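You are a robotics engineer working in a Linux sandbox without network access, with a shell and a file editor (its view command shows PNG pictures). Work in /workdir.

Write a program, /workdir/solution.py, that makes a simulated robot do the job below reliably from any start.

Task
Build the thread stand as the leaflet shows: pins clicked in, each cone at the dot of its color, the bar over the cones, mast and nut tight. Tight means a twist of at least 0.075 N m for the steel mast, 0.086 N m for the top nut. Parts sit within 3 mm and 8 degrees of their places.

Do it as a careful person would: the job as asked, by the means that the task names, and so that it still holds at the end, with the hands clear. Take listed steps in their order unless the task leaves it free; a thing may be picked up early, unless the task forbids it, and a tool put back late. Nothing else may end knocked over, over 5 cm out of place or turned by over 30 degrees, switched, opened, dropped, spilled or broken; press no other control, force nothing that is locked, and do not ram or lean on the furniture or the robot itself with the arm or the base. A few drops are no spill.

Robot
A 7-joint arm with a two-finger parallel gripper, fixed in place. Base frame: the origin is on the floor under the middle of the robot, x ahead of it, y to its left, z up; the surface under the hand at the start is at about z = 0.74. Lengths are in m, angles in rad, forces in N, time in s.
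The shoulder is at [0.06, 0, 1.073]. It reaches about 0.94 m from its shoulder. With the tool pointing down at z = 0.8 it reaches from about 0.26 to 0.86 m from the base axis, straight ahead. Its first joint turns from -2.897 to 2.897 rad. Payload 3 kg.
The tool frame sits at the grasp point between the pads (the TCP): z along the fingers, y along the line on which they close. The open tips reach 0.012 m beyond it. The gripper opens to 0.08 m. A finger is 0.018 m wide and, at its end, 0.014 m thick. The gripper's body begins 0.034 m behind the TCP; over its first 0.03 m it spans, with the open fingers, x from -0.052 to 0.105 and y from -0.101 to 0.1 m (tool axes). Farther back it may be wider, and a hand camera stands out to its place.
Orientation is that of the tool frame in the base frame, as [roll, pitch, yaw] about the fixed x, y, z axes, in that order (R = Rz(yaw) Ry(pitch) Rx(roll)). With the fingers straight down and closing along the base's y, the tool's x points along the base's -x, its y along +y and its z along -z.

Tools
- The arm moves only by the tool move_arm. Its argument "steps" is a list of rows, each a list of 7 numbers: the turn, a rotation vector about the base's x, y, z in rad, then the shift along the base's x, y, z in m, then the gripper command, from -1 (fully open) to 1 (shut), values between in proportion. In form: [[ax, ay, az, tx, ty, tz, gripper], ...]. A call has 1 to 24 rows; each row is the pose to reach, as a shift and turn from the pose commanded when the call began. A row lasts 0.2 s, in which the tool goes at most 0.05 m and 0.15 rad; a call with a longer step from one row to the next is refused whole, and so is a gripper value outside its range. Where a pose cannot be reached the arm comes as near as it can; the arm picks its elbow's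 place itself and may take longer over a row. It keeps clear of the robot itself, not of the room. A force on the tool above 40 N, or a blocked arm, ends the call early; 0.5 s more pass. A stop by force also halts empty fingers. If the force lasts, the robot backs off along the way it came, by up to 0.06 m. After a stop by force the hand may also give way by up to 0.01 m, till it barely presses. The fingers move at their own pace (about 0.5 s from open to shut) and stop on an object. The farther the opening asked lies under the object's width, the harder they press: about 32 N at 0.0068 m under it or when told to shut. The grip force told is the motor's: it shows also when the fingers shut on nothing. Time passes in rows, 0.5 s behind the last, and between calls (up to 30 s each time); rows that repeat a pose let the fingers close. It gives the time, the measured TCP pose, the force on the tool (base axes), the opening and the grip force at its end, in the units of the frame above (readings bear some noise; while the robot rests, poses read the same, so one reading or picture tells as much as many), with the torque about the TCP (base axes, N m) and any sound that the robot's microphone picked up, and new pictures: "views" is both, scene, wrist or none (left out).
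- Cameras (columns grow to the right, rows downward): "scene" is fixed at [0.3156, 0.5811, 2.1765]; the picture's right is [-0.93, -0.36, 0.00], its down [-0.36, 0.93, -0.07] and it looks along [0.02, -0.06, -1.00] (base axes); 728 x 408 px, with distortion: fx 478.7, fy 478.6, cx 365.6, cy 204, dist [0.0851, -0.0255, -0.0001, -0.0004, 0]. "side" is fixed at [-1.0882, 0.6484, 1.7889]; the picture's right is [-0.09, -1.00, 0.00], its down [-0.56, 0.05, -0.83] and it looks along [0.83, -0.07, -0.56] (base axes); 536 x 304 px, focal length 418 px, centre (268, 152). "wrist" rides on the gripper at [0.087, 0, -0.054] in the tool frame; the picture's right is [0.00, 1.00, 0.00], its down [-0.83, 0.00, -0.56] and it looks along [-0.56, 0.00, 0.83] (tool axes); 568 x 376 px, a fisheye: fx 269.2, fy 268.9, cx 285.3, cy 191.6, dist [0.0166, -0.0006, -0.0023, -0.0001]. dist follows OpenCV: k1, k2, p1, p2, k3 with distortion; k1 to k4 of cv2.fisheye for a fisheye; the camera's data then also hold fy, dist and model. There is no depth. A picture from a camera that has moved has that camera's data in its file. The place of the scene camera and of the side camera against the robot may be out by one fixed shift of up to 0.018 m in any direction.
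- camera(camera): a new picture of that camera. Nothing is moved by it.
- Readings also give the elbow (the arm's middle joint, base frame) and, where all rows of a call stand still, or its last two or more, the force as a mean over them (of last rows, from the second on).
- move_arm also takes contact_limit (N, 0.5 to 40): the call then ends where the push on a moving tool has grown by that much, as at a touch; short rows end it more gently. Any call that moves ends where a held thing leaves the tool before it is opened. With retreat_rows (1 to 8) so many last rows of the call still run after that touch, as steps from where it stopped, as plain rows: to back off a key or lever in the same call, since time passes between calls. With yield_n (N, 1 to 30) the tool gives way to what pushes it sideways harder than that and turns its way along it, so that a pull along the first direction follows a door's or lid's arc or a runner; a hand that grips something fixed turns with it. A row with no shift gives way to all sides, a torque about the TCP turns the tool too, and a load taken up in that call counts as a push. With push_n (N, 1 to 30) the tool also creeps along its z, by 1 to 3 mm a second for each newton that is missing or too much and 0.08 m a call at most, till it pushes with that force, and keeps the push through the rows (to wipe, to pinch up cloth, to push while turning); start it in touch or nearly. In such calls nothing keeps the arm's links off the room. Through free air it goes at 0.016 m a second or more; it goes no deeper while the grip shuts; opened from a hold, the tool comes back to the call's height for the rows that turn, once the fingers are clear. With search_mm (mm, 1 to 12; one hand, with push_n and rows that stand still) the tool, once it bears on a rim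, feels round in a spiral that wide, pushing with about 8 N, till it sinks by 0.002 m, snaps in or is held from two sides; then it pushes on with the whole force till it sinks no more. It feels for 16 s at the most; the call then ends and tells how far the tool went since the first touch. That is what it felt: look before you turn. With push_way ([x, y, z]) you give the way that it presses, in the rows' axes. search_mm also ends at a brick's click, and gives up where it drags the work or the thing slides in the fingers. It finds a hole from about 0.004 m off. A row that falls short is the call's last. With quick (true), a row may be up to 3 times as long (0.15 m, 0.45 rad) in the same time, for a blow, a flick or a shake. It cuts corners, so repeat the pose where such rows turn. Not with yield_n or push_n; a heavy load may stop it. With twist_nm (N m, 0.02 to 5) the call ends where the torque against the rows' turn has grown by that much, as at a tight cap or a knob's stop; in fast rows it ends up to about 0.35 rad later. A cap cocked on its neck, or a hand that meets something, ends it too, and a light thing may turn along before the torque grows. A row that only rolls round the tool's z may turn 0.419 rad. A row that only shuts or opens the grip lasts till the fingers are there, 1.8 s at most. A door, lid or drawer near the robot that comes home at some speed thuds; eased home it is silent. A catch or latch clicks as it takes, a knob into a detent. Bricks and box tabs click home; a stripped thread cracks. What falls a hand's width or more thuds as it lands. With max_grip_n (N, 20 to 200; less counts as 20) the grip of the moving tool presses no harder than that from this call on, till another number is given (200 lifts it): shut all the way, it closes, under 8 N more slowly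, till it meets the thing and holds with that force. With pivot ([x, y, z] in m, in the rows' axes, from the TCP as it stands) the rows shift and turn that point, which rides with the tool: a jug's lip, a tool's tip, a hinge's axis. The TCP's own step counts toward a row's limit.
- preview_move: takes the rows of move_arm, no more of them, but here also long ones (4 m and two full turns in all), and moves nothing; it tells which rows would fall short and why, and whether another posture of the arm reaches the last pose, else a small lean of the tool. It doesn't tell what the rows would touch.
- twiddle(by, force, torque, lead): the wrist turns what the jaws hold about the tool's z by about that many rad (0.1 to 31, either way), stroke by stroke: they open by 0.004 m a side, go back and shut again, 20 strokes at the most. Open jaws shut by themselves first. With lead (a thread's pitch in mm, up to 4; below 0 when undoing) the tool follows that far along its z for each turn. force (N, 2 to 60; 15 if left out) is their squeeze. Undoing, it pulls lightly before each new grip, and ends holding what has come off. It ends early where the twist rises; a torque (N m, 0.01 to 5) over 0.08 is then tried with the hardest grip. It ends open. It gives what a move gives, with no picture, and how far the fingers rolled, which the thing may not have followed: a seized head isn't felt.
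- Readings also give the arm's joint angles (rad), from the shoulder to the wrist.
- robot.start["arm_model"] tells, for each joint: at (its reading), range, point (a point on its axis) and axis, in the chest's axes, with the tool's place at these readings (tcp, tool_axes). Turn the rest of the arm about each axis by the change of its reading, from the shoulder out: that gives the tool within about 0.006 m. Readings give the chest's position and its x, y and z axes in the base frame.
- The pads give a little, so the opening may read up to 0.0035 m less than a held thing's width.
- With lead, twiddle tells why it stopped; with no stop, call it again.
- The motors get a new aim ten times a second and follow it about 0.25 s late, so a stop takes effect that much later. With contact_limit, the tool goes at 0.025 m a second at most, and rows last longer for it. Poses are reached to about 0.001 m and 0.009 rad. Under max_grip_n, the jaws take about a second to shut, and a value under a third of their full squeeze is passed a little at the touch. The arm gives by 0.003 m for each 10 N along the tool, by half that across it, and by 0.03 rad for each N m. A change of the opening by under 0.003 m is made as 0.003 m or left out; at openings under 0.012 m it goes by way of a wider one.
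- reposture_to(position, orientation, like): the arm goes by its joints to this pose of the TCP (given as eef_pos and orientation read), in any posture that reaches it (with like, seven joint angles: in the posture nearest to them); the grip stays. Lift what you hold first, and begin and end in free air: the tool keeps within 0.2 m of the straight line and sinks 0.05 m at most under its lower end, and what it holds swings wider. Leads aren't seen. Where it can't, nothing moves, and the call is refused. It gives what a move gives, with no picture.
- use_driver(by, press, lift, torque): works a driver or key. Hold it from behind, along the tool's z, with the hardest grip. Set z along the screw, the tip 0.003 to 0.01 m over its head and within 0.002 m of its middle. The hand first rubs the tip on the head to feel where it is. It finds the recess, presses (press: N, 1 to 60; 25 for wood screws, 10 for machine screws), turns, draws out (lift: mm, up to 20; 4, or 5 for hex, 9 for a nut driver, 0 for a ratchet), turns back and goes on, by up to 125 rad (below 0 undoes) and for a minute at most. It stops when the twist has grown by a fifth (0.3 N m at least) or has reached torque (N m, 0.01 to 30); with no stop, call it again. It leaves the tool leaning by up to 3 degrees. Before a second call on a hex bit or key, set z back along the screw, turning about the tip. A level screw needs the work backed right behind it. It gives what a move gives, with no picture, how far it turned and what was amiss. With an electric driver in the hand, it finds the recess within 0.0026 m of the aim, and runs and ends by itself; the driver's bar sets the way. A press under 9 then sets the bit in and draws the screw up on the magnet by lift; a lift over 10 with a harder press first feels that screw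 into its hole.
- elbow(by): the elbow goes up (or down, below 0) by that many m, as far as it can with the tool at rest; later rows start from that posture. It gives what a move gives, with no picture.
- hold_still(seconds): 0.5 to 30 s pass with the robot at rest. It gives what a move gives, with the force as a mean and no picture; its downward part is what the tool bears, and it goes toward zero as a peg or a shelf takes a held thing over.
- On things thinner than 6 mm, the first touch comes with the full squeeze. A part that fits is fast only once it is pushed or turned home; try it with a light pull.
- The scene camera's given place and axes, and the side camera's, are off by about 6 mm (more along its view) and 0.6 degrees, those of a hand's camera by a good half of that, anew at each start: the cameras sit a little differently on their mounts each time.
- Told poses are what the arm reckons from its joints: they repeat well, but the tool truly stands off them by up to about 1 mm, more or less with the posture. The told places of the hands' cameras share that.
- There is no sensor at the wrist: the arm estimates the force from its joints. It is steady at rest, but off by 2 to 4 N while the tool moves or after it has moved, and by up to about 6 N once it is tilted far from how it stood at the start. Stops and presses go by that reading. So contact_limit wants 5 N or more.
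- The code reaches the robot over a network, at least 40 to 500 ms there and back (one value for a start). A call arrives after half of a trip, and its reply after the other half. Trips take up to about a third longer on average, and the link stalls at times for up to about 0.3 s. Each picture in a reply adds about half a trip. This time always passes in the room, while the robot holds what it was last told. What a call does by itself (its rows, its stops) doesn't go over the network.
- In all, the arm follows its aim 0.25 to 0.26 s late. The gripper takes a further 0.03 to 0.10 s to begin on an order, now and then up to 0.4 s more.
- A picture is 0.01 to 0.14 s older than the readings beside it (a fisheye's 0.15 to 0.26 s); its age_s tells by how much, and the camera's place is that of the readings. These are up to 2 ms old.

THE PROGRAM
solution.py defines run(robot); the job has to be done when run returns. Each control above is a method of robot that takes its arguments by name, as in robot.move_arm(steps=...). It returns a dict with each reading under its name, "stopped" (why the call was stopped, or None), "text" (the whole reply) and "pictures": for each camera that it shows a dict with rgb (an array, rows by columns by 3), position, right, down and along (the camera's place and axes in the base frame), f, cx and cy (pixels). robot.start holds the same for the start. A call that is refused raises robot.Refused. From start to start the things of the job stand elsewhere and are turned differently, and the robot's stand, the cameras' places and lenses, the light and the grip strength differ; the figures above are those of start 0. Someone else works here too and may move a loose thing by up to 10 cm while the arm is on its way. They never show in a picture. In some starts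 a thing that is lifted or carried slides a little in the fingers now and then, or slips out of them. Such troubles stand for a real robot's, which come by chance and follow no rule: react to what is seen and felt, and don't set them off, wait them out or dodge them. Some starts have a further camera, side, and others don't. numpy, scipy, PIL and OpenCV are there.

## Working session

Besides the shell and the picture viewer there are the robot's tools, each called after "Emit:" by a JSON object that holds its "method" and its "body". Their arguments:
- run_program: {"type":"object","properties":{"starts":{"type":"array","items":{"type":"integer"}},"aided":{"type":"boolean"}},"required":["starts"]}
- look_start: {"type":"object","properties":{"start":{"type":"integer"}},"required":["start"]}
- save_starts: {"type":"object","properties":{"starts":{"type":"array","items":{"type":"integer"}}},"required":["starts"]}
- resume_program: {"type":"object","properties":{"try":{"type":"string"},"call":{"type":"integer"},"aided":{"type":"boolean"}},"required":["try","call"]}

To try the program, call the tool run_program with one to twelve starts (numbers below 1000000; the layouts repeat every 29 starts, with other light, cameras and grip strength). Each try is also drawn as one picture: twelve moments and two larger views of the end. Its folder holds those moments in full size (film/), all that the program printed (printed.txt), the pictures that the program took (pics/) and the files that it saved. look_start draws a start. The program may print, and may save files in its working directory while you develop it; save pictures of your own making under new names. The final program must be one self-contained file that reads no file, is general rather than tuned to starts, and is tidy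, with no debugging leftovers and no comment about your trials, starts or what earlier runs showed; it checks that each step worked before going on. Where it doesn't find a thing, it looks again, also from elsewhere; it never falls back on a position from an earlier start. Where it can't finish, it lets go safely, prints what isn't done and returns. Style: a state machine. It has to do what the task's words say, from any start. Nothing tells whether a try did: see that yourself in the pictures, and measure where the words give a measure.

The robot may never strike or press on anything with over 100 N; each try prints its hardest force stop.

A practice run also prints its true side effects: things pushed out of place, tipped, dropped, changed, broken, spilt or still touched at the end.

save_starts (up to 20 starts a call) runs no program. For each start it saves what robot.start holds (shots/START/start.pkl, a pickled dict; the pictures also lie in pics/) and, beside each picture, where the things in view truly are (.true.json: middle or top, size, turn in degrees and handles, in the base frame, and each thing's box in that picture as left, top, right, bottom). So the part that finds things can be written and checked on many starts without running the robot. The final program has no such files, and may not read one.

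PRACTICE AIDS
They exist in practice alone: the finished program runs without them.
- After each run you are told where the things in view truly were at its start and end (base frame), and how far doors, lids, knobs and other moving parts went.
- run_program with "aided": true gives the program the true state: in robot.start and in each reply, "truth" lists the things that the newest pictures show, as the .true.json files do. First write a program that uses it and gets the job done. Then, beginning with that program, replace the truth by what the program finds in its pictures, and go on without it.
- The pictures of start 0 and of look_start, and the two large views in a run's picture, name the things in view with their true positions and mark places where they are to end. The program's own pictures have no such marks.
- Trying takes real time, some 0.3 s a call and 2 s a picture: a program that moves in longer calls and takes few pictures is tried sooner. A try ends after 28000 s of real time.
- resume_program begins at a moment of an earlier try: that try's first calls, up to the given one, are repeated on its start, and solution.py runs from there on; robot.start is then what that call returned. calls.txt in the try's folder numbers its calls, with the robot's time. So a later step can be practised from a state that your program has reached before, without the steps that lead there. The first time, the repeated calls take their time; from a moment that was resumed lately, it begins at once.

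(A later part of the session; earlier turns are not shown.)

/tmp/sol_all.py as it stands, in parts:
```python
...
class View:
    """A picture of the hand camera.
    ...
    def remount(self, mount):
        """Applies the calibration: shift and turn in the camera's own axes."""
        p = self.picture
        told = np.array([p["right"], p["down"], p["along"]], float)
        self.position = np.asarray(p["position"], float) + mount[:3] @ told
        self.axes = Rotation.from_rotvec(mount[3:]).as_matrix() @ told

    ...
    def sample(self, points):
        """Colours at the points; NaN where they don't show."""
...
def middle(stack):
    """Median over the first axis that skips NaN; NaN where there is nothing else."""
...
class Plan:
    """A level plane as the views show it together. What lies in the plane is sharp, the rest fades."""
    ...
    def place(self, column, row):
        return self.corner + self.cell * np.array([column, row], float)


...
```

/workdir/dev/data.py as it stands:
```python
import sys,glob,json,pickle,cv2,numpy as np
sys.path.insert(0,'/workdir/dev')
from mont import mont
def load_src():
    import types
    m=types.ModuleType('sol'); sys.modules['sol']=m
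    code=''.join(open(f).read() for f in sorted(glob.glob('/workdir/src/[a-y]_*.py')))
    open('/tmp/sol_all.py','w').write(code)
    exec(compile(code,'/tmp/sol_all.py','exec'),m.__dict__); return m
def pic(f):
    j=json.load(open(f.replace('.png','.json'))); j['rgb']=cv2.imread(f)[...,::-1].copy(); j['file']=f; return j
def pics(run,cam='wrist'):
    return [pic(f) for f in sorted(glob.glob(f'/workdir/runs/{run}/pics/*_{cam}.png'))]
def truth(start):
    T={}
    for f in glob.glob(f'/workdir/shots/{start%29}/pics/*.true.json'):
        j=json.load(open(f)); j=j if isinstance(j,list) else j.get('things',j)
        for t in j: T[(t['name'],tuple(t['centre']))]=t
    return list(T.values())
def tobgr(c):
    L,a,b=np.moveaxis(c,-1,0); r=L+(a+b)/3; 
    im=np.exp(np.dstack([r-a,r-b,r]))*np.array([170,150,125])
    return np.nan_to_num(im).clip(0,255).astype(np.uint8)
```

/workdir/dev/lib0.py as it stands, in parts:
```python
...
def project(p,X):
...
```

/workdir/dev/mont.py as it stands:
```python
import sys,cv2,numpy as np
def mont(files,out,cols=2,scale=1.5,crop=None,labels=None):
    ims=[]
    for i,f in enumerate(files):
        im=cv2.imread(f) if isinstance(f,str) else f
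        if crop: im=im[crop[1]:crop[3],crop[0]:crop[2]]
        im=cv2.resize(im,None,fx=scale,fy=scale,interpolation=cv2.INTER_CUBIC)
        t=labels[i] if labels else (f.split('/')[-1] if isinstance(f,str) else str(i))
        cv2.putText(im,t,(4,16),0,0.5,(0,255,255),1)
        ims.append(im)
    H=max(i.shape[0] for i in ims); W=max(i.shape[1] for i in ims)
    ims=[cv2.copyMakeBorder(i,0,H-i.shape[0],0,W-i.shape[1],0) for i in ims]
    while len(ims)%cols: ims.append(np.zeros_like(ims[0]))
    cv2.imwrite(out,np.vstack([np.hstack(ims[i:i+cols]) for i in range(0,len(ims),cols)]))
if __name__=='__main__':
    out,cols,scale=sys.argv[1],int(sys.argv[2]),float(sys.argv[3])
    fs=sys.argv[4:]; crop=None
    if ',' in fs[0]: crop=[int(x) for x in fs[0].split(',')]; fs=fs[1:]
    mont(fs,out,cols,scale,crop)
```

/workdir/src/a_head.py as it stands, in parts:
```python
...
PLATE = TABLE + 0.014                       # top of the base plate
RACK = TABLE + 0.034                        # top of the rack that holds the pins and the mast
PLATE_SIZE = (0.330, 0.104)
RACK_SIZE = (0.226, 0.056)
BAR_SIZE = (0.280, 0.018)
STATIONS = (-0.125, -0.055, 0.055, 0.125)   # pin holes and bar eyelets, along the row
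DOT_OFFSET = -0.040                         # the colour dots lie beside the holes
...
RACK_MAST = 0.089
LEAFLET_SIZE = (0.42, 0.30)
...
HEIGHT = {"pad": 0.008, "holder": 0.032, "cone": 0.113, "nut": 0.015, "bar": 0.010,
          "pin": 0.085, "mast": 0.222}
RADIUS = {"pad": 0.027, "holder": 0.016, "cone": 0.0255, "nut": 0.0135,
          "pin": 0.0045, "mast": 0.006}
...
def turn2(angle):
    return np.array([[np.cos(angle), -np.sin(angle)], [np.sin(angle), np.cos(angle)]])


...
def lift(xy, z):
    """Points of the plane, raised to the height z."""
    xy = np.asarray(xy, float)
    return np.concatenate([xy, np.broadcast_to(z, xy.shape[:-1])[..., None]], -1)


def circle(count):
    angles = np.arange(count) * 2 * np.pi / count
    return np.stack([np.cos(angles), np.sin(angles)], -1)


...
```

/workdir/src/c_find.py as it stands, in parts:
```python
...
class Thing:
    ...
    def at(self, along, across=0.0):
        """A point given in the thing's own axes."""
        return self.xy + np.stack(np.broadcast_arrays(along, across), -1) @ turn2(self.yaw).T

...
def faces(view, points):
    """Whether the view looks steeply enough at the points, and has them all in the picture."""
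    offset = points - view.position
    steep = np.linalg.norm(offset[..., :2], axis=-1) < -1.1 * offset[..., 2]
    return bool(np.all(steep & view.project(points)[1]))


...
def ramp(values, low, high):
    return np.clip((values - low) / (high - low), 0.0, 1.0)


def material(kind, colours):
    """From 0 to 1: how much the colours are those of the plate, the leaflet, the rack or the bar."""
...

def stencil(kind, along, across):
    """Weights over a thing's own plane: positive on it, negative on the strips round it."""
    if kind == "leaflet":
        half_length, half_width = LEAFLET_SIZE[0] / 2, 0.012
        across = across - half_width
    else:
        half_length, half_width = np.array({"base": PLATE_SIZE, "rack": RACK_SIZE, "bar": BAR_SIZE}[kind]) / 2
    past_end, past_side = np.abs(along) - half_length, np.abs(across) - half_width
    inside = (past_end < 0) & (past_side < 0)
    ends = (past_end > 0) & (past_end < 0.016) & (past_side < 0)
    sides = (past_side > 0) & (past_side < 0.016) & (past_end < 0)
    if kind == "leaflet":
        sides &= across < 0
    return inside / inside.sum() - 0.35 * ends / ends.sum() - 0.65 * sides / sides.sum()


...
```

View /workdir/v/a.png

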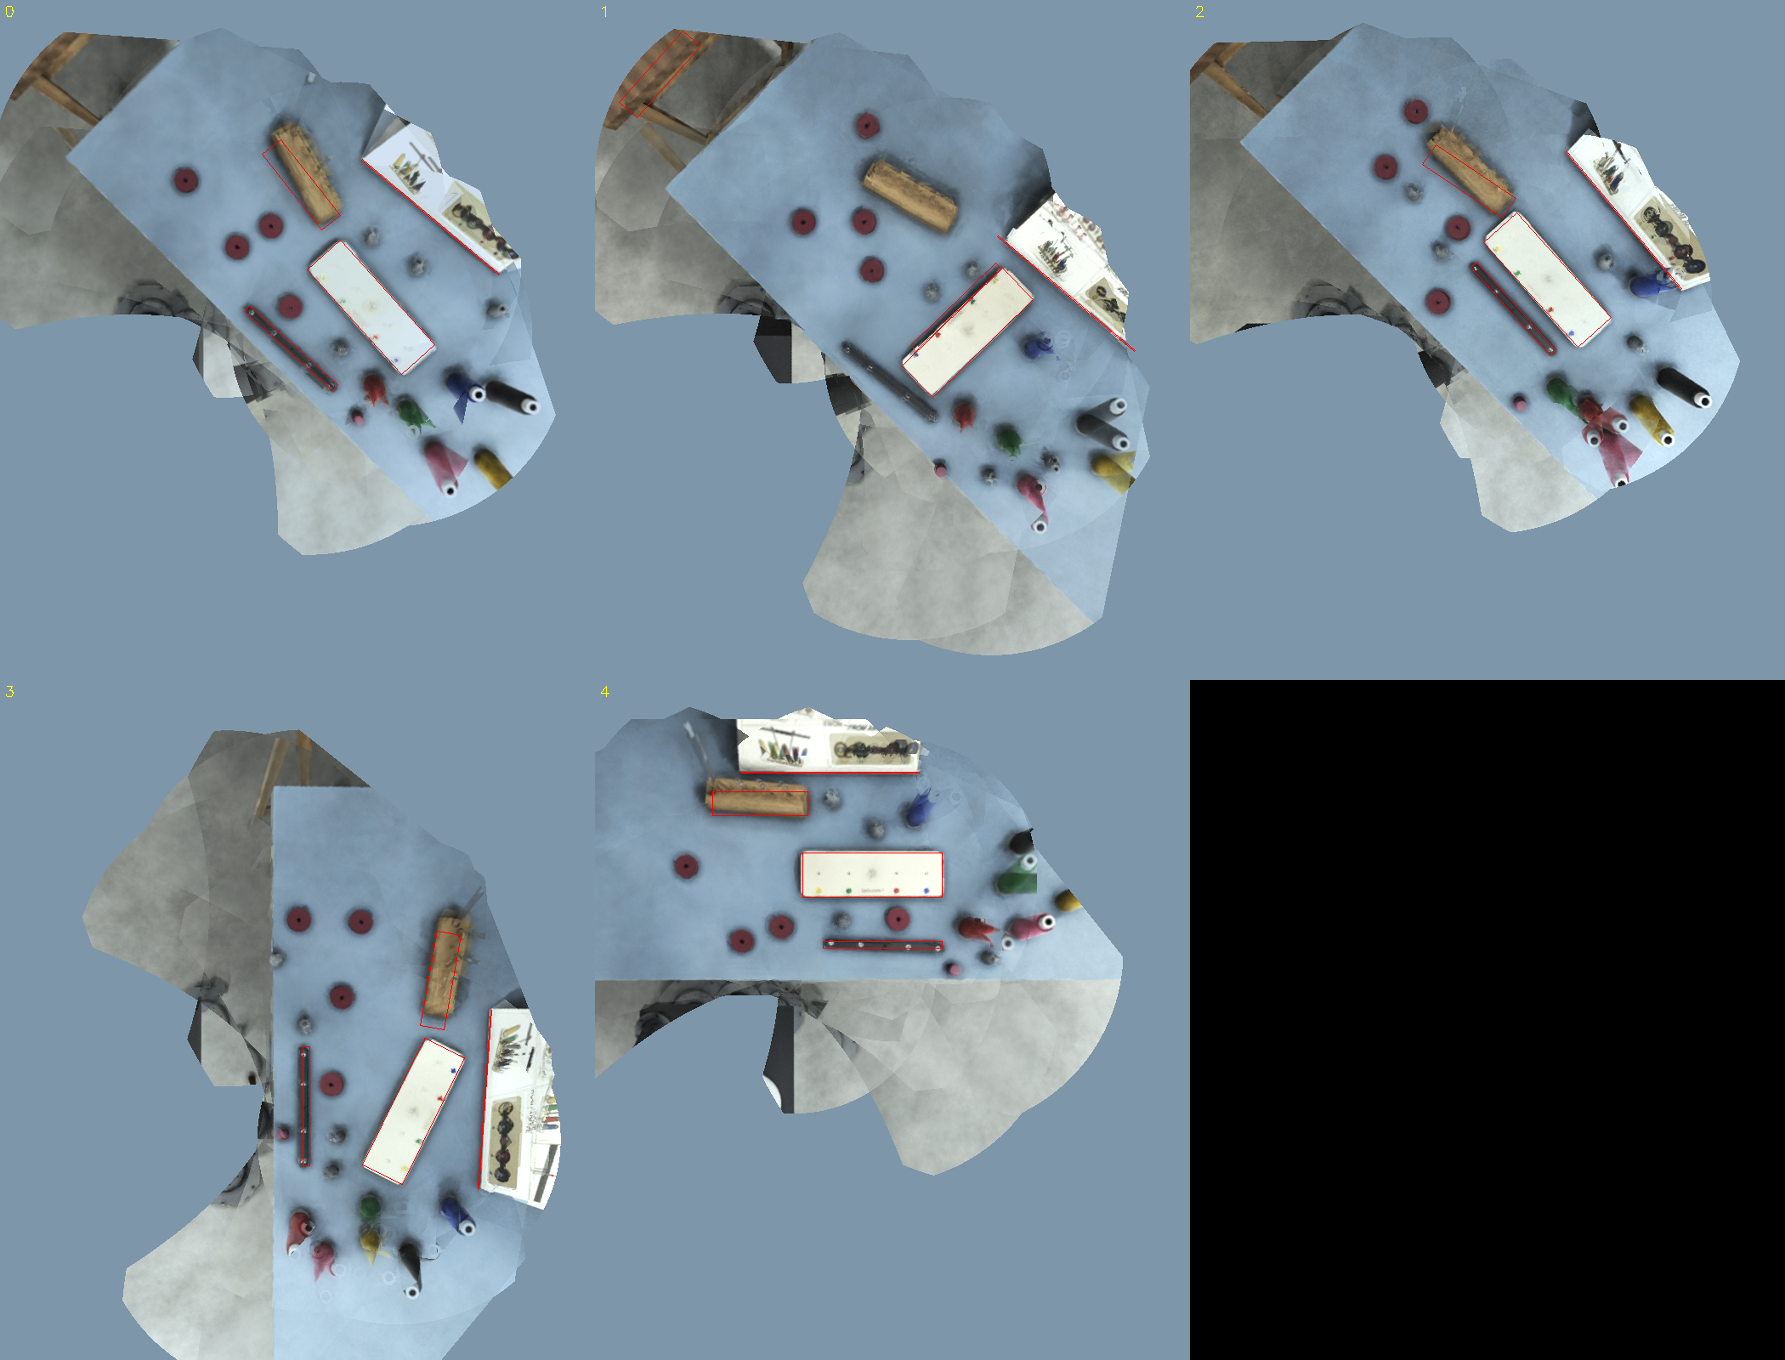

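```bash
cd /workdir && cat > /tmp/a.py <<'E'
import sys,time; sys.path.insert(0,'dev')
from data import *
import lib0
S=load_src()
L=pickle.load(open('runs/006_start0/log.pkl','rb')); P=pickle.load(open('dev/P6.pkl','rb'))
o=L[0]; p=P[0]; R=S.Rotation.from_euler('xyz',o['orientation']).as_matrix(); t=np.array(o['eef_pos'])
ims=[]
for x in (0.009,):
    Y,Z=np.meshgrid(np.arange(-0.11,0.11,0.0002),np.arange(0.02,-0.045,-0.0002))
    W=np.dstack([Y*0+x,Y,Z])@R.T+t
    uv=lib0.project(p,W).astype(np.float32); im=cv2.remap(p['rgb'],uv,None,cv2.INTER_CUBIC)[...,::-1].copy()
    for y in np.arange(-0.1,0.101,0.01): c=int(round((y+0.11)/0.0002)); im[:,c]=(0,0,255) if abs(abs(y)-0.04)<1e-6 else (0,200,0)
    for z in np.arange(-0.04,0.021,0.01): r=min(int(round((0.02-z)/0.0002)),im.shape[0]-1); im[r]=(0,0,255) if abs(z)<1e-6 else (0,200,0)
    ims.append(im)
mont(ims,'v/a.png',1,1.2); print(o['gripper_width'])
E
python3 /tmp/a.py
```

```text
0.08
```

View /workdir/v/a.png

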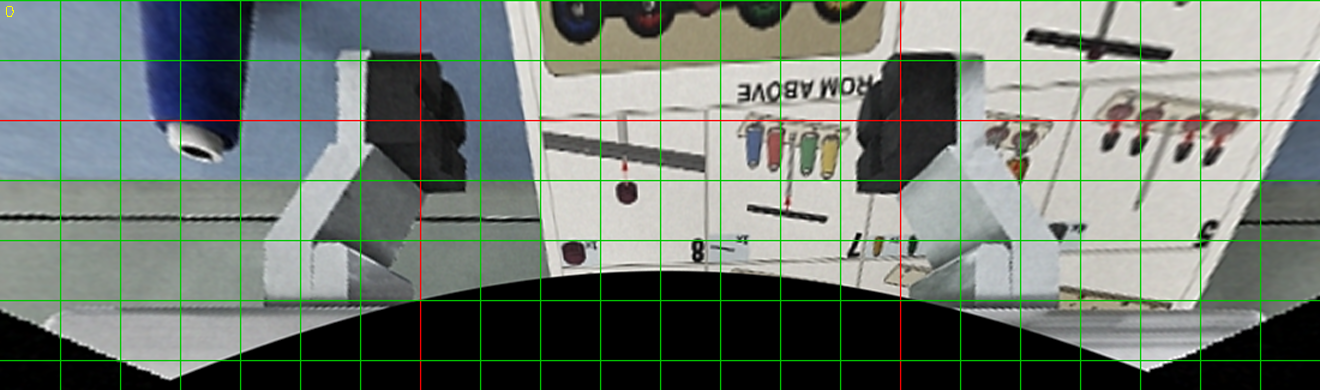

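```bash
cd /workdir && python3 - <<'E'
s=open('src/c_find.py').read()
i=s.index('def stencil')
s=s[:i]+'''def stencils(kind, along, across):
    """Two sets of weights over a thing's own plane: on it, and on the bare table round it."""
    if kind == "leaflet":
        half_length, half_width = LEAFLET_SIZE[0] / 2, 0.012
        across = across - half_width
    else:
        half_length, half_width = np.array(SIZE[kind]) / 2
    past_end, past_side = np.abs(along) - half_length, np.abs(across) - half_width
    gap = 0.010 if kind == "rack" else 0.002
    inside = (past_end < 0) & (past_side < 0)
    ends = (past_end > gap) & (past_end < gap + 0.014) & (past_side < 0)
    sides = (past_side > gap) & (past_side < gap + 0.014) & (past_end < 0)
    if kind == "leaflet":
        sides &= across < 0
    return inside / inside.sum(), 0.35 * ends / ends.sum() + 0.65 * sides / sides.sum()


def find_long(plan, kind, avoid=()):
    """The best fit of a thing's outline in a plan, or None."""
    shrink = 2
    cell = plan.cell * shrink
    stuff = material(kind, plan.colours)
    bare = ramp(np.abs(plan.colours[..., 1]), 0.25, 0.1) * (1 - stuff) * plan.seen
    for thing in avoid:
        length, width = np.array(SIZE[thing.kind]) / 2 + 0.012
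        corners = thing.at(length * np.array([1, 1, -1, -1]), width * np.array([1, -1, -1, 1]))
        cv2.fillConvexPoly(stuff, np.round((corners - plan.corner) / plan.cell).astype(np.int32), 0.0)
    maps = [cv2.blur(image.astype(np.float32), (3, 3))[::shrink, ::shrink] for image in (stuff, bare)]
    half = int((0.24 if kind == "leaflet" else SIZE[kind][0] / 2 + 0.04) / cell)
    grid = np.dstack(np.meshgrid(*[np.arange(-half, half + 1) * cell] * 2))
    best, found = 0.25, None
    for yaw in np.radians(np.arange(0, 360 if kind == "leaflet" else 180, 2)):
        weights = stencils(kind, *np.moveaxis(grid @ turn2(yaw), -1, 0))
        on, off = (cv2.filter2D(image, -1, kernel.astype(np.float32), borderType=cv2.BORDER_CONSTANT)
                   for image, kernel in zip(maps, weights))
        _, score, _, (column, row) = cv2.minMaxLoc(on * on * off)
        if score > best:
            best, found = score, Thing(kind, plan.place(column * shrink, row * shrink), yaw)
    if found: found.score = best
    return found

'''
open('src/c_find.py','w').write(s)
s=open('src/a_head.py').read()
s=s.replace('''PLATE_SIZE = (0.330, 0.104)
RACK_SIZE = (0.226, 0.056)
BAR_SIZE = (0.280, 0.018)
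''','''SIZE = {"base": (0.330, 0.104), "rack": (0.226, 0.056), "bar": (0.280, 0.018)}
''')
open('src/a_head.py','w').write(s)
E
cat > src/d_measure.py <<'E'

# ---------------------------------------------------------------- measuring them

BRIGHTNESS, REDNESS, ANY_COLOUR = np.array([1.0, 0, 0]), np.array([0, 0, 1.0]), np.ones(3)


def find_spot(view, xy, z, radius, reach, channels, least=0.3):
    """The middle of a round mark (a hole, a dot, an eyelet) within reach of xy, or None."""
    steps = np.linspace(-reach, reach, 2 * int(np.ceil(4 * reach / radius)) + 1)
    places = np.dstack(np.meshgrid(steps, steps)).reshape(-1, 1, 2) + xy
    inner = view.sample(lift(places + 0.7 * radius * circle(8), z)) * channels
    outer = view.sample(lift(places + 1.45 * radius * circle(8), z)) * channels
    step = inner - outer
    mean = step.mean(1, keepdims=True)
    contrast = np.sort((step * mean).sum(-1) / np.maximum(np.linalg.norm(mean, axis=-1), 1e-6), 1)[:, :3].mean(1)
    contrast = np.nan_to_num(contrast)
    if contrast.max() < least:
        return None
    centre, spokes = places[contrast.argmax(), 0], circle(32)
    radii = radius * np.linspace(1.5, 0.4, 23)
    for _ in range(3):
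        profile = view.sample(lift(centre + spokes[:, None] * radii[:, None], z)) * channels
        if not np.isfinite(profile).all():
            return None
        change = np.linalg.norm(profile - profile[:, :2].mean(1, keepdims=True), axis=-1)
        change /= np.maximum(change.max(1, keepdims=True), 1e-6)
        index = np.maximum((change > 0.5).argmax(1), 1)
        before, after = change[np.arange(32), index - 1], change[np.arange(32), index]
        edge = radii[index - 1] + (radii[1] - radii[0]) * (0.5 - before) / np.maximum(after - before, 1e-3)
        terms, weights = np.c_[spokes, np.ones(32)], np.ones(32)
        for _ in range(5):
            fit = np.linalg.lstsq(terms * weights[:, None], edge * weights, rcond=None)[0]
            error = np.abs(terms @ fit - edge)
            weights = 1 / np.sqrt(1 + (error / (0.1 * radius)) ** 2)
        centre = centre + fit[:2]
    is_round = 0.6 * radius < fit[2] < 1.35 * radius and np.percentile(error, 75) < 0.15 * radius
    return centre if is_round and np.abs(centre - xy).max() < reach + 0.3 * radius else None


def measure_round(view, thing, reach=0.006):
    """Where a pad, holder, cone or nut stands, by its hole or, for the nut, by its outline."""
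    if thing.kind == "nut":
        return find_spot(view, thing.xy, thing.foot + HEIGHT["nut"] / 2, RADIUS["nut"], reach, REDNESS, 0.15)
    hole = {"pad": 0.0058, "holder": 0.0049, "cone": 0.0067}[thing.kind]
    return find_spot(view, thing.xy, thing.top, hole, reach, BRIGHTNESS, 0.2)


def fit_rigid(thing, marks):
    """The thing, shifted and turned so that its marks (own place, measured place) agree; or None."""
    while len(marks) >= 3:
        own, measured = (np.array(side) for side in zip(*marks))
        a, b = own - own.mean(0), measured - measured.mean(0)
        yaw = np.arctan2((a[:, 0] * b[:, 1] - a[:, 1] * b[:, 0]).sum(), (a * b).sum())
        fitted = Thing(thing.kind, measured.mean(0) - turn2(yaw) @ own.mean(0), yaw, thing.foot)
        errors = np.linalg.norm(fitted.at(*own.T) - measured, axis=1)
        if errors.max() < 0.0015:
            return fitted if np.ptp(own[:, 0]) > 0.1 else None
        marks = [mark for mark, error in zip(marks, errors) if error < errors.max()]
    return None


def base_marks(view, base, reach, holes=STATIONS):
    """The colour dots and the open holes of the plate that the view shows."""
    wanted = [((x, DOT_OFFSET), 0.007, ANY_COLOUR) for x in STATIONS] + [((x, 0.0), 0.0035, BRIGHTNESS) for x in holes]
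    marks = [(own, find_spot(view, base.at(*own), PLATE, radius, reach, channels)) for own, radius, channels in wanted]
    return [mark for mark in marks if mark[1] is not None]


def bar_marks(view, bar, reach):
    marks = [((x, 0.0), find_spot(view, bar.at(x), bar.top, 0.005, reach, BRIGHTNESS)) for x in STATIONS]
    return [mark for mark in marks if mark[1] is not None]


def orient_base(views, base):
    """The base, turned so that its dots lie on the side where the views show them; or None."""
    options = [Thing("base", base.xy, base.yaw + turn) for turn in (0.0, np.pi)]
    counts = [sum(len(base_marks(view, option, 0.012, ())) for view in views) for option in options]
    return options[int(np.argmax(counts))] if max(counts) >= 3 + 2 * min(counts) else None


def calibrate(views, base, mount):
    """How the camera sits on the hand, and where the base is, from the plate's marks in all views."""
    for reach in (0.014, 0.003):
        marks = [(view, base_marks(view, base, reach)) for view in views]
        marks = [(view, np.array([own for own, _ in found]),
                  view.project(lift([xy for _, xy in found], PLATE))[0]) for view, found in marks if len(found) >= 3]
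        if len(marks) < 4:
            return None

        def errors(x):
            plate = Thing("base", x[6:8], x[8])
            parts = [x[:3] / 0.02, x[3:6] / 0.05]
            for view, own, pixels in marks:
                view.remount(x[:6])
                parts.append((view.project(lift(plate.at(*own.T), PLATE))[0] - pixels).ravel())
            return np.concatenate(parts)

        result = least_squares(errors, np.r_[mount, base.xy, base.yaw], loss="soft_l1", f_scale=0.4, x_scale=0.001)
        mount, base = result.x[:6], Thing("base", result.x[6:8], result.x[8])
        for view in views:
            view.remount(mount)
    base.rms = (np.median(np.abs(result.fun)), len(result.fun))
    return (mount, base) if np.median(np.abs(result.fun)) < 0.6 else None


def rod_evidence(views, places, radius, low, high):
    """How well the two edges of an upright rod at each place show, from 0 to 1, over the views."""
    heights = np.linspace(low, high, 9)[:, None, None]
    offsets = np.array([-radius - 0.0015, -radius + 0.0015, radius - 0.0015, radius + 0.0015])[:, None, None]
    total, weights = 0.0, 1e-6
    for view in views:
        way = places - view.position[:2]
        distance = np.linalg.norm(way, axis=-1)
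        across = way[:, ::-1] * [-1, 1] / np.maximum(distance, 1e-6)[:, None]
        colours = view.sample(lift(np.broadcast_to(places + offsets * across, (9, 4, len(places), 2)), heights))
        steps = np.linalg.norm((colours[:, [0, 3]] - colours[:, [1, 2]]) * [1.0, 2.0, 1.0], axis=-1)
        edges = np.tanh(steps / 0.5)
        shown = np.isfinite(edges).all(1)
        sides = np.where(shown[:, None], edges, 0.0).sum(0) / np.maximum(shown.sum(0), 1)
        weight = shown.mean(0) * ramp(distance / (view.position[2] - low), 0.15, 0.35)
        total, weights = total + weight * np.sqrt(sides[0] * sides[1]), weights + weight
    return total / weights


def find_rod(views, xy, radius, low, high, reach=0.005):
    """An upright rod within reach of xy, from views that see it from different sides, and its evidence."""
    steps = np.arange(-reach, reach + 1e-6, 0.0005)
    places = np.dstack(np.meshgrid(steps, steps)).reshape(-1, 2) + xy
    evidence = rod_evidence(views, places, radius, low, high)
    weights = np.maximum(evidence - 0.85 * evidence.max(), 1e-9)
    weights *= np.linalg.norm(places - places[evidence.argmax()], axis=1) < 0.003
    return weights @ places / weights.sum(), evidence.max()


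PIN_IN_RACK = (RADIUS["pin"], RACK + 0.008, RACK + 0.052)
MAST_IN_RACK = (RADIUS["mast"], RACK + 0.075, RACK + 0.165)


def fit_rack(views, rack, pins, has_mast):
    """The rack, placed by the rods that stand in it. Its mast is at the positive end."""
    cell, half_length, half_width = 0.001, 0.12, 0.035
    along, across = np.meshgrid(np.arange(-half_length, half_length, cell), np.arange(-half_width, half_width, cell))
    places = rack.at(along, across).reshape(-1, 2)
    views = [view for view in views if faces(view, lift(rack.xy, RACK))]
    rods = [(x, PIN_IN_RACK, 1.0) for x in pins] + [(RACK_MAST, MAST_IN_RACK, 2.0)] * has_mast
    maps = {shape: rod_evidence(views, places, *shape).reshape(along.shape) for shape in {rod[1] for rod in rods}}
    turns = np.radians(np.arange(-8, 8.1, 0.5))
    dx, dy, turn = np.meshgrid(np.arange(-0.016, 0.0161, cell), np.arange(-0.016, 0.0161, cell), np.r_[turns, turns + np.pi])
    score = 0.0
    for x, shape, weight in rods:
        column = np.round((dx + x * np.cos(turn) + half_length) / cell).astype(int)
        row = np.round((dy + x * np.sin(turn) + half_width) / cell).astype(int)
        score = score + weight * maps[shape][row, column] / sum(rod[2] for rod in rods)
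    best = np.unravel_index(score.argmax(), score.shape)
    r = Thing("rack", rack.at(dx[best], dy[best]), rack.yaw + turn[best]); r.score=(score.max(), score[..., :len(turns)].max(), score[..., len(turns):].max(), np.median(score))
    return r


def yarn_colour(views, cone):
    samples = []
    for view in views:
        slant = np.linalg.norm(cone.xy - view.position[:2]) / (view.position[2] - cone.top)
        if 0.3 < slant < 1.2:
            samples.extend(view.sample(lift(np.tile(cone.xy, (5, 1)), cone.foot + np.linspace(0.03, 0.06, 5))))
    return middle(np.array(samples)) if samples else np.full(3, np.nan)


def plate_colour(views, base, along, across):
    points = lift(base.at(along, across) + 0.003 * circle(8), PLATE)
    return middle(np.concatenate([view.sample(points) for view in views]))

E
cat > /tmp/a.py <<'E'
import sys,time; sys.path.insert(0,'dev')
from data import *
S=load_src(); np.set_printoptions(precision=2,suppress=True,linewidth=200)
for st in (1,7,9,18,28):
    V=[S.View(p,np.zeros(6)) for p in pics(f'011_start{st}')]
    T=truth(st); print('start',st)
    tr=lambda n:np.array([t['centre'][:2] for t in T if n in t['name']])
    plan=lambda z:S.Plan(V,(-0.3,-0.6),(1.4,1.6),z)
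    b=S.find_long(plan(0.754),'base'); sc=b.score; b=S.orient_base(V,b); t0=time.time(); m,b=S.calibrate(V,b,np.zeros(6))
    print('  base %.2f'%sc,(b.xy-tr('base')[0])*1e3,np.degrees(b.yaw).round(1),b.rms,m[:3]*1e3,np.degrees(m[3:]),'%.1fs'%(time.time()-t0))
    r=S.find_long(plan(0.757),'rack'); t0=time.time(); r2=S.fit_rack(V,r,S.RACK_PINS,True)
    print('  rack %.2f'%r.score,(r2.xy-r.xy)*1e3,np.degrees(r2.yaw-r.yaw).round(1),np.array(r2.score),'%.1fs'%(time.time()-t0),'mast r %.3f'%np.linalg.norm(r2.at(S.RACK_MAST)-[0.06,0]))
    P=[S.find_rod(V,r2.at(x),*S.PIN_IN_RACK) for x in S.RACK_PINS]+[S.find_rod(V,r2.at(S.RACK_MAST),*S.MAST_IN_RACK)]
    print('    rods',[((p-r2.xy)@S.turn2(r2.yaw)*1e3).round(1).tolist()+[round(float(e),2)] for p,e in P],[min((p-t for p,e in P),key=np.linalg.norm)*1e3 for t in tr('pin')])
    bar=S.find_long(plan(0.748),'bar',[b]); fs=[S.fit_rigid(bar,S.bar_marks(v,bar,0.008)) for v in V]
    print('  bar %.2f'%bar.score,[((f.xy-tr('bar')[0])*1e3).round(1).tolist() for f in fs if f][:7])
    for kind,name in (('holder','holder'),('pad','pad'),('cone','thread cone')):
        out=[]
        for c in tr(name):
            th=S.Thing(kind,c); vs=[v for v in V if S.faces(v,S.lift(c,th.top))]; e=[S.measure_round(v,th) for v in vs]; e=np.array([x-c for x in e if x is not None]).reshape(-1,2)*1e3
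            out.append(f'{len(e)}/{len(vs)} {np.median(e,0)} sd{e.std(0).max():.1f}' if len(e) else f'0/{len(vs)}')
        print('  ',kind,out)
    w=S.plate_colour(V,b,0.09,0.03)
    print('   dots',[S.plate_colour(V,b,x,-0.04)-w for x in S.STATIONS],w)
    print('   cones',[(t['name'][:3],S.yarn_colour(V,S.Thing('cone',np.array(t['centre'][:2])))-w) for t in T if 'thread cone' in t['name']])
E
python3 /tmp/a.py
```

```text
start 1
  base 0.85 [ 0.18 -0.44] 311.5 (np.float64(0.10528616071711011), 172) [-2.1  -2.23 -0.14] [-0.17 -0.07 -0.33] 0.5s
  rack 0.72 [0. 0.] 0.5 [0.55 0.55 0.42 0.24] 0.8s mast r 0.729
    rods [[-88.7, -0.6, 0.64], [-46.7, -0.4, 0.57], [-4.4, -0.4, 0.55], [37.4, -0.3, 0.58], [89.1, -0.4, 0.54]] [array([-0.12, -0.69]), array([-0.37,  0.16])]
  bar 0.63 [[0.5, 0.0], [0.0, -0.5], [0.1, -0.2], [-0.1, 0.0], [0.7, -0.7], [-0.2, -0.6], [-0.1, -1.1]]
   holder ['8/9 [-0.42 -0.93] sd0.3', '4/4 [-0.21 -0.17] sd0.6', '7/7 [-0.19 -0.25] sd0.6', '8/8 [ 0.23 -0.27] sd0.4']
   pad ['9/9 [ 0.41 -0.59] sd0.4', '9/9 [-0.13 -0.78] sd0.6', '5/5 [-0.02  0.26] sd0.6', '5/5 [0.11 0.32] sd0.6']
   cone ['0/0', '2/2 [ 0.44 -0.89] sd0.0', '5/6 [ 0.14 -0.02] sd0.4', '1/1 [-0.17 -0.25] sd0.0']
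   dots [array([-0.34,  0.94,  0.05], dtype=float32), array([-0.94, -0.03, -0.61], dtype=float32), array([-0.94,  1.18,  1.13], dtype=float32), array([-0.67, -0.71, -0.18], dtype=float32)] [0.43 0.21 0.11]
   cones [('yel', array([-1.2 ,  1.17,  0.25], dtype=float32)), ('gre', array([-1.52, -0.07, -0.5 ], dtype=float32)), ('red', array([-1.68,  1.  ,  0.98], dtype=float32)), ('blu', array([-1.64, -0.78, -0.21], dtype=float32))]
start 7
  base 0.83 [-0.29  0.07] 223.5 (np.float64(0.09861342004329288), 186) [3.03 1.56 0.13] [-0.11 -0.55 -0.17] 0.5s
  rack 0.78 [ 1.23 -1.87] 0.0 [0.62 0.62 0.43 0.28] 0.7s mast r 0.652
    rods [[-88.1, 0.4, 0.64], [-46.6, 0.5, 0.61], [-4.8, 0.4, 0.61], [36.9, 0.5, 0.61], [89.7, 0.1, 0.63]] [array([-0.63, -0.25]), array([-0.63, -0.62])]
  bar 0.62 [[-0.0, 0.3], [-0.4, -0.4], [-0.3, -0.1], [-0.5, 0.2], [-0.8, 0.1], [0.1, -0.3], [-0.8, -0.0]]
   holder ['9/9 [ 0.34 -0.14] sd0.4', '2/2 [0.47 0.35] sd0.0', '4/4 [-0.01  0.54] sd0.5', '12/13 [0.31 0.29] sd0.3']
   pad ['7/8 [-0.27  0.23] sd0.7', '4/4 [-0.5   0.03] sd0.7', '5/6 [0.1  0.24] sd1.1', '8/8 [ 0.25 -0.62] sd0.4']
   cone ['0/0', '3/4 [0.01 0.86] sd0.6', '5/5 [-0.26  0.61] sd0.5', '6/6 [0.34 0.46] sd0.4']
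   dots [array([-0.45,  1.06,  0.1 ], dtype=float32), array([-1.08, -0.17, -0.69], dtype=float32), array([-1.13,  1.26,  1.26], dtype=float32), array([-1.03, -1.2 , -0.35], dtype=float32)] [0.46 0.36 0.17]
   cones [('yel', array([-0.94,  1.04,  0.16], dtype=float32)), ('gre', array([-1.53, -0.19, -0.56], dtype=float32)), ('red', array([-1.64,  0.84,  0.89], dtype=float32)), ('blu', array([-1.37, -0.96, -0.27], dtype=float32))]
start 9
  base 0.86 [-0.49  0.05] 311.4 (np.float64(0.0943615693981883), 202) [ 2.19 -0.56  3.81] [-0.03  0.21  0.13] 0.5s
  rack 0.79 [ 1.36 -2.85] 1.0 [0.66 0.66 0.46 0.28] 0.7s mast r 0.693
    rods [[-88.5, -0.5, 0.65], [-46.8, -0.3, 0.66], [-4.3, -0.3, 0.62], [37.2, -0.6, 0.62], [89.2, -0.3, 0.76]] [array([-0.7 , -0.13]), array([-0.26,  0.27])]
  bar 0.68 [[-0.3, 0.3], [-0.6, 0.4], [-0.7, 0.3], [0.4, 0.4], [-0.1, 0.7], [-0.2, 0.2], [-0.6, 0.4]]
   holder ['7/7 [-1.03  0.53] sd0.4', '6/6 [-0.19  0.26] sd0.2', '4/4 [-0.3   0.36] sd0.4', '4/4 [-0.87 -0.35] sd0.3']
   pad ['7/7 [-0.9  -0.77] sd0.5', '6/6 [-0.47 -0.21] sd0.5', '11/12 [-0.97  0.41] sd0.5', '2/3 [-0.46  0.21] sd0.3']
   cone ['1/1 [-0.26  0.28] sd0.0', '2/2 [-0.58  0.01] sd0.5', '2/2 [-0.22  0.38] sd0.2', '2/2 [ 0.12 -0.04] sd0.3']
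   dots [array([-0.37,  1.  ,  0.08], dtype=float32), array([-0.89, -0.16, -0.71], dtype=float32), array([-0.98,  1.18,  1.19], dtype=float32), array([-0.73, -0.87, -0.25], dtype=float32)] [0.48 0.31 0.14]
   cones [('yel', array([-1.16,  1.04,  0.2 ], dtype=float32)), ('gre', array([-1.72, -0.16, -0.56], dtype=float32)), ('red', array([-1.8 ,  0.92,  0.94], dtype=float32)), ('blu', array([-1.35, -0.93, -0.26], dtype=float32))]
start 18
  base 0.85 [ 0.71 -1.15] 63.2 (np.float64(0.126674920062527), 192) [ 0.04 -2.93 -3.02] [0.39 0.14 0.46] 0.5s
  rack 0.58 [4.8  5.38] -2.0 [0.61 0.61 0.43 0.23] 0.2s mast r 0.808
    rods [[-88.6, -0.1, 0.72], [-47.0, -0.2, 0.64], [-4.2, -0.9, 0.64], [37.3, -1.2, 0.59], [88.5, 0.5, 0.56]] [array([0.51, 0.12]), array([0.86, 0.1 ])]
  bar 0.62 [[0.6, -0.6], [0.8, 0.6], [0.2, 0.9], [0.6, -0.3], [0.7, 0.0], [0.3, -0.5]]
   holder ['3/3 [0.69 0.69] sd0.4', '7/7 [ 0.24 -0.17] sd0.4', '4/4 [0.31 0.4 ] sd0.4', '6/6 [ 0.16 -0.8 ] sd0.5']
   pad ['4/5 [1.07 0.11] sd0.7', '5/5 [ 0.66 -1.09] sd0.6', '8/8 [ 0.54 -1.12] sd0.6', '6/6 [ 1.15 -0.52] sd1.0']
   cone ['3/4 [0.08 0.07] sd0.3', '4/4 [ 0.17 -0.  ] sd0.3', '2/2 [0.44 0.14] sd0.5', '2/2 [ 0.22 -0.51] sd0.4']
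   dots [array([-0.3 ,  0.78,  0.07], dtype=float32), array([-0.93, -0.16, -0.68], dtype=float32), array([-1.21,  1.34,  1.31], dtype=float32), array([-1.08, -1.23, -0.35], dtype=float32)] [0.47 0.34 0.15]
   cones [('yel', array([-1.11,  0.97,  0.16], dtype=float32)), ('gre', array([-1.49, -0.18, -0.56], dtype=float32)), ('red', array([-1.63,  0.88,  0.9 ], dtype=float32)), ('blu', array([-1.4 , -0.99, -0.29], dtype=float32))]
start 28
  base 0.91 [-0.24 -0.31] 0.0 (np.float64(0.10614511983303032), 192) [-0.92 -1.   -6.65] [ 0.17 -0.07 -0.28] 0.5s
  rack 0.75 [-1.1  -0.89] 0.5 [0.58 0.58 0.42 0.29] 0.6s mast r 0.727
    rods [[-89.1, -0.4, 0.61], [-47.1, -0.4, 0.59], [-4.8, -0.4, 0.57], [36.7, -0.1, 0.53], [88.8, -0.0, 0.68]] [array([-0.33, -1.04]), array([-0.22, -1.05])]
  bar 0.63 [[0.4, -0.2], [0.5, -0.3], [0.5, -0.4], [0.0, -0.1], [0.7, 0.1], [0.2, 0.2], [0.7, -0.0]]
   holder ['5/5 [ 0.19 -0.94] sd0.3', '9/10 [ 0.36 -0.21] sd0.3', '10/10 [-0.22 -0.91] sd0.3', '3/4 [-0.15  0.03] sd0.4']
   pad ['12/12 [-0.14 -0.93] sd0.7', '4/4 [ 0.31 -1.33] sd0.4', '8/9 [-0.03 -0.38] sd0.5', '5/5 [-0.54 -0.19] sd0.6']
   cone ['0/0', '1/1 [0.32 0.02] sd0.0', '2/2 [-0.26  0.36] sd0.2', '5/5 [-0.58 -0.34] sd0.2']
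   dots [array([-0.44,  0.94,  0.08], dtype=float32), array([-0.95, -0.14, -0.65], dtype=float32), array([-0.95,  1.  ,  0.99], dtype=float32), array([-0.68, -0.81, -0.22], dtype=float32)] [0.52 0.36 0.17]
   cones [('yel', array([-1.04,  1.01,  0.2 ], dtype=float32)), ('gre', array([-1.57, -0.19, -0.62], dtype=float32)), ('red', array([-1.77,  1.  ,  1.02], dtype=float32)), ('blu', array([-1.25, -0.98, -0.28], dtype=float32))]
```

```bash
cd /workdir && grep -h -i -E "twiddle|twist|heard|went since" runs/010_start0/printed.txt runs/009_start0/printed.txt runs/008_start0/printed.txt runs/007_start0/printed.txt | cut -c1-330 | head -30; python3 - <<'E'
import pickle
L=pickle.load(open('/workdir/runs/010_start0/log.pkl','rb'))
print([ (k,v) for k,v in L[-1].items() if k not in('pictures','text')])
E
sed -n '/^def run/,$p' runs/010_start0/solution.py | head -70
```

```text
17 search 402.8 [0.3468, 0.4156, 0.9737] F [-3.53, -3.0, 7.49] Mz 0.06 w 0.0176 in row 4: it sank and bears again, or is held from t the tool went since the first touch: [0.0006, -0.0015, 0.0]
15 search 244.4 [0.3887, 0.3795, 0.822] F [-3.64, -1.56, 7.12] Mz 0.13 w 0.0083 in row 4: it sank and bears again, or is held from t the tool went since the first touch: [0.003, 0.0019, -0.004] heard: snap
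33 search 272.4 [0.4365, 0.3288, 0.8206] F [-2.54, -2.09, 9.58] Mz 0.15 w 0.009 in row 4: it sank and bears again, or is held from t the tool went since the first touch: [0.001, -0.0001, -0.0024] heard: snap
22 search t 173.3 pos [0.2577, 0.5065, 0.8198] [-3.135, 0.004, 2.791] F [-2.0, -1.0, -0.9] M [-0.15, -0.21, 0.12] w 0.009 32.0 stop stopped in row 4: it sank and bears again, or is held from two sides; the commanded pose is now the measured one ['mean force: [-2.06, -2.39, 10.34]', 'the tool went since the first touch: [0.0004, 
37 search t 204.4 pos [0.3094, 0.4549, 0.8196] [-3.14, 0.213, 2.965] F [-2.8, -1.9, 2.1] M [-0.05, -0.17, 0.24] w 0.009 31.9 stop stopped in row 4: it sank and bears again, or is held from two sides; the commanded pose is now the measured one ['mean force: [-1.74, -1.96, 8.64]', 'the tool went since the first touch: [0.0031, -0.
10 search t 22.4 pos [0.3458, 0.4164, 0.9546] [3.141, 0.007, -2.18] F [-1.3, 0.5, 0.0] M [-0.21, -0.08, 0.16] w 0.0118 31.6 stop stopped in row 4: it sank and bears again, or is held from two sides; the commanded pose is now the measured one ['mean force: [-1.17, -1.8, 6.6]', 'the tool went since the first touch: [-0.0002, -0.00
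13 tw t 125.2 pos [0.3486, 0.4167, 0.9495] [-3.137, -0.004, -3.085] F [-0.1, 0.2, 0.1] M [-0.06, -0.02, 0.16] w 0.0198 0.0 stop the twist at the wrist rose to the torque asked for ['mean force: [-0.07, 0.23, 0.1]', 'fingers rolled: 5.603', 'strokes: 4', 'stopped: the twist at the wrist rose to the torque asked for']
14 tw t 136.8 pos [0.3483, 0.4159, 0.9495] [-3.14, -0.004, 2.895] F [-1.4, 0.1, -1.0] M [-0.07, -0.16, 0.1] w 0.0208 0.1 stop the twist at the wrist rose to the torque asked for ['mean force: [-1.36, 0.15, -0.98]', 'fingers rolled: 0.035', 'strokes: 2', 'stopped: the twist at the wrist rose to the torque asked for']
[('stopped', None), ('time_s', 577.8), ('eef_pos', [0.3455, 0.4157, 1.0671]), ('orientation', [3.136, 0.007, -2.784]), ('ft_force', [-1.9, -2.0, -2.0]), ('mean force', [-2.0, -2.13, -1.47]), ('moment', [0.14, -0.28, 0.05]), ('gripper_width', 0.0461), ('grasp_force', 0.1), ('joint angles', [0.452, -0.145, 0.501, 2.229, 0.08, 1.035, 0.55]), ('elbow', [0.066, 0.0469, 1.3962]), ("joints allow a turn about the tool's z of", [1.571, -4.189]), ('chest position', [-0.0001, 0.0001, 1.0729]), ('chest axes', [[1.0, 0.0, 0.0], [0.0, 1.0, 0.0], [0.0, 0.0, 1.0]])]
def run(robot):
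    a=Arm(robot); S=np.array([0.3465,0.4163]); D=np.radians
    a.go([*a.p[:2],1.05]); a.go([*S,1.02],down(D(45)),hold=2,views='wrist'); a.go(R=down(D(135)),hold=2,views='wrist')
    P=(0.1962,0.2976); a.g=wg(0.04)
    a.go([*P,1.02],down(D(128))); a.go([*P,0.7745]); a.go(a.p-[0,0,0.02],contact_limit=6,tag='bar')
    a.go(g=1,hold=4,tag='shut',views='wrist'); a.go([*P,0.9],step=0.02)
    a.go([*P,1.03]); a.go([*S,1.03],down(D(135))); a.settle([*S,1.0]); a.shot()
    a.go([*a.p[:2],0.96],contact_limit=5,tag='on',views='wrist')
    a.go(push_n=8,search_mm=3,hold=3,tag='search',views='wrist')
    a.go(g=wg(0.04),hold=3); a.go([*a.p[:2],1.03],hold=2,views='wrist')
    P=(0.3251,0.1623); a.g=wg(0.045)
    a.go([*a.p[:2],1.06]); a.go([*P,1.06],down(D(120))); a.go([*P,0.777]); a.go(a.p-[0,0,0.02],contact_limit=6,tag='nut')
    a.go(g=1,hold=4,tag='shut',views='wrist'); a.go([*P,0.9],step=0.02)
    a.go([*P,1.04]); a.go([*S,1.04],down(D(135))); a.settle([*S,1.005]); a.shot()
    a.go([*a.p[:2],0.98],contact_limit=5,tag='on',views='wrist')
    a.go(R=down(D(45)),push_n=5,tag='turn',views='wrist')
    for i in range(4):
        o=a.note(robot.twiddle(by=12,force=15,torque=0.15,lead=1.0),'tw'); a.sync(); a.shot()
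        if o['stopped']: break
    a.g=wg(0.045); a.go(a.p+[0,0,0.08],hold=2,views='wrist',tag='up')
```

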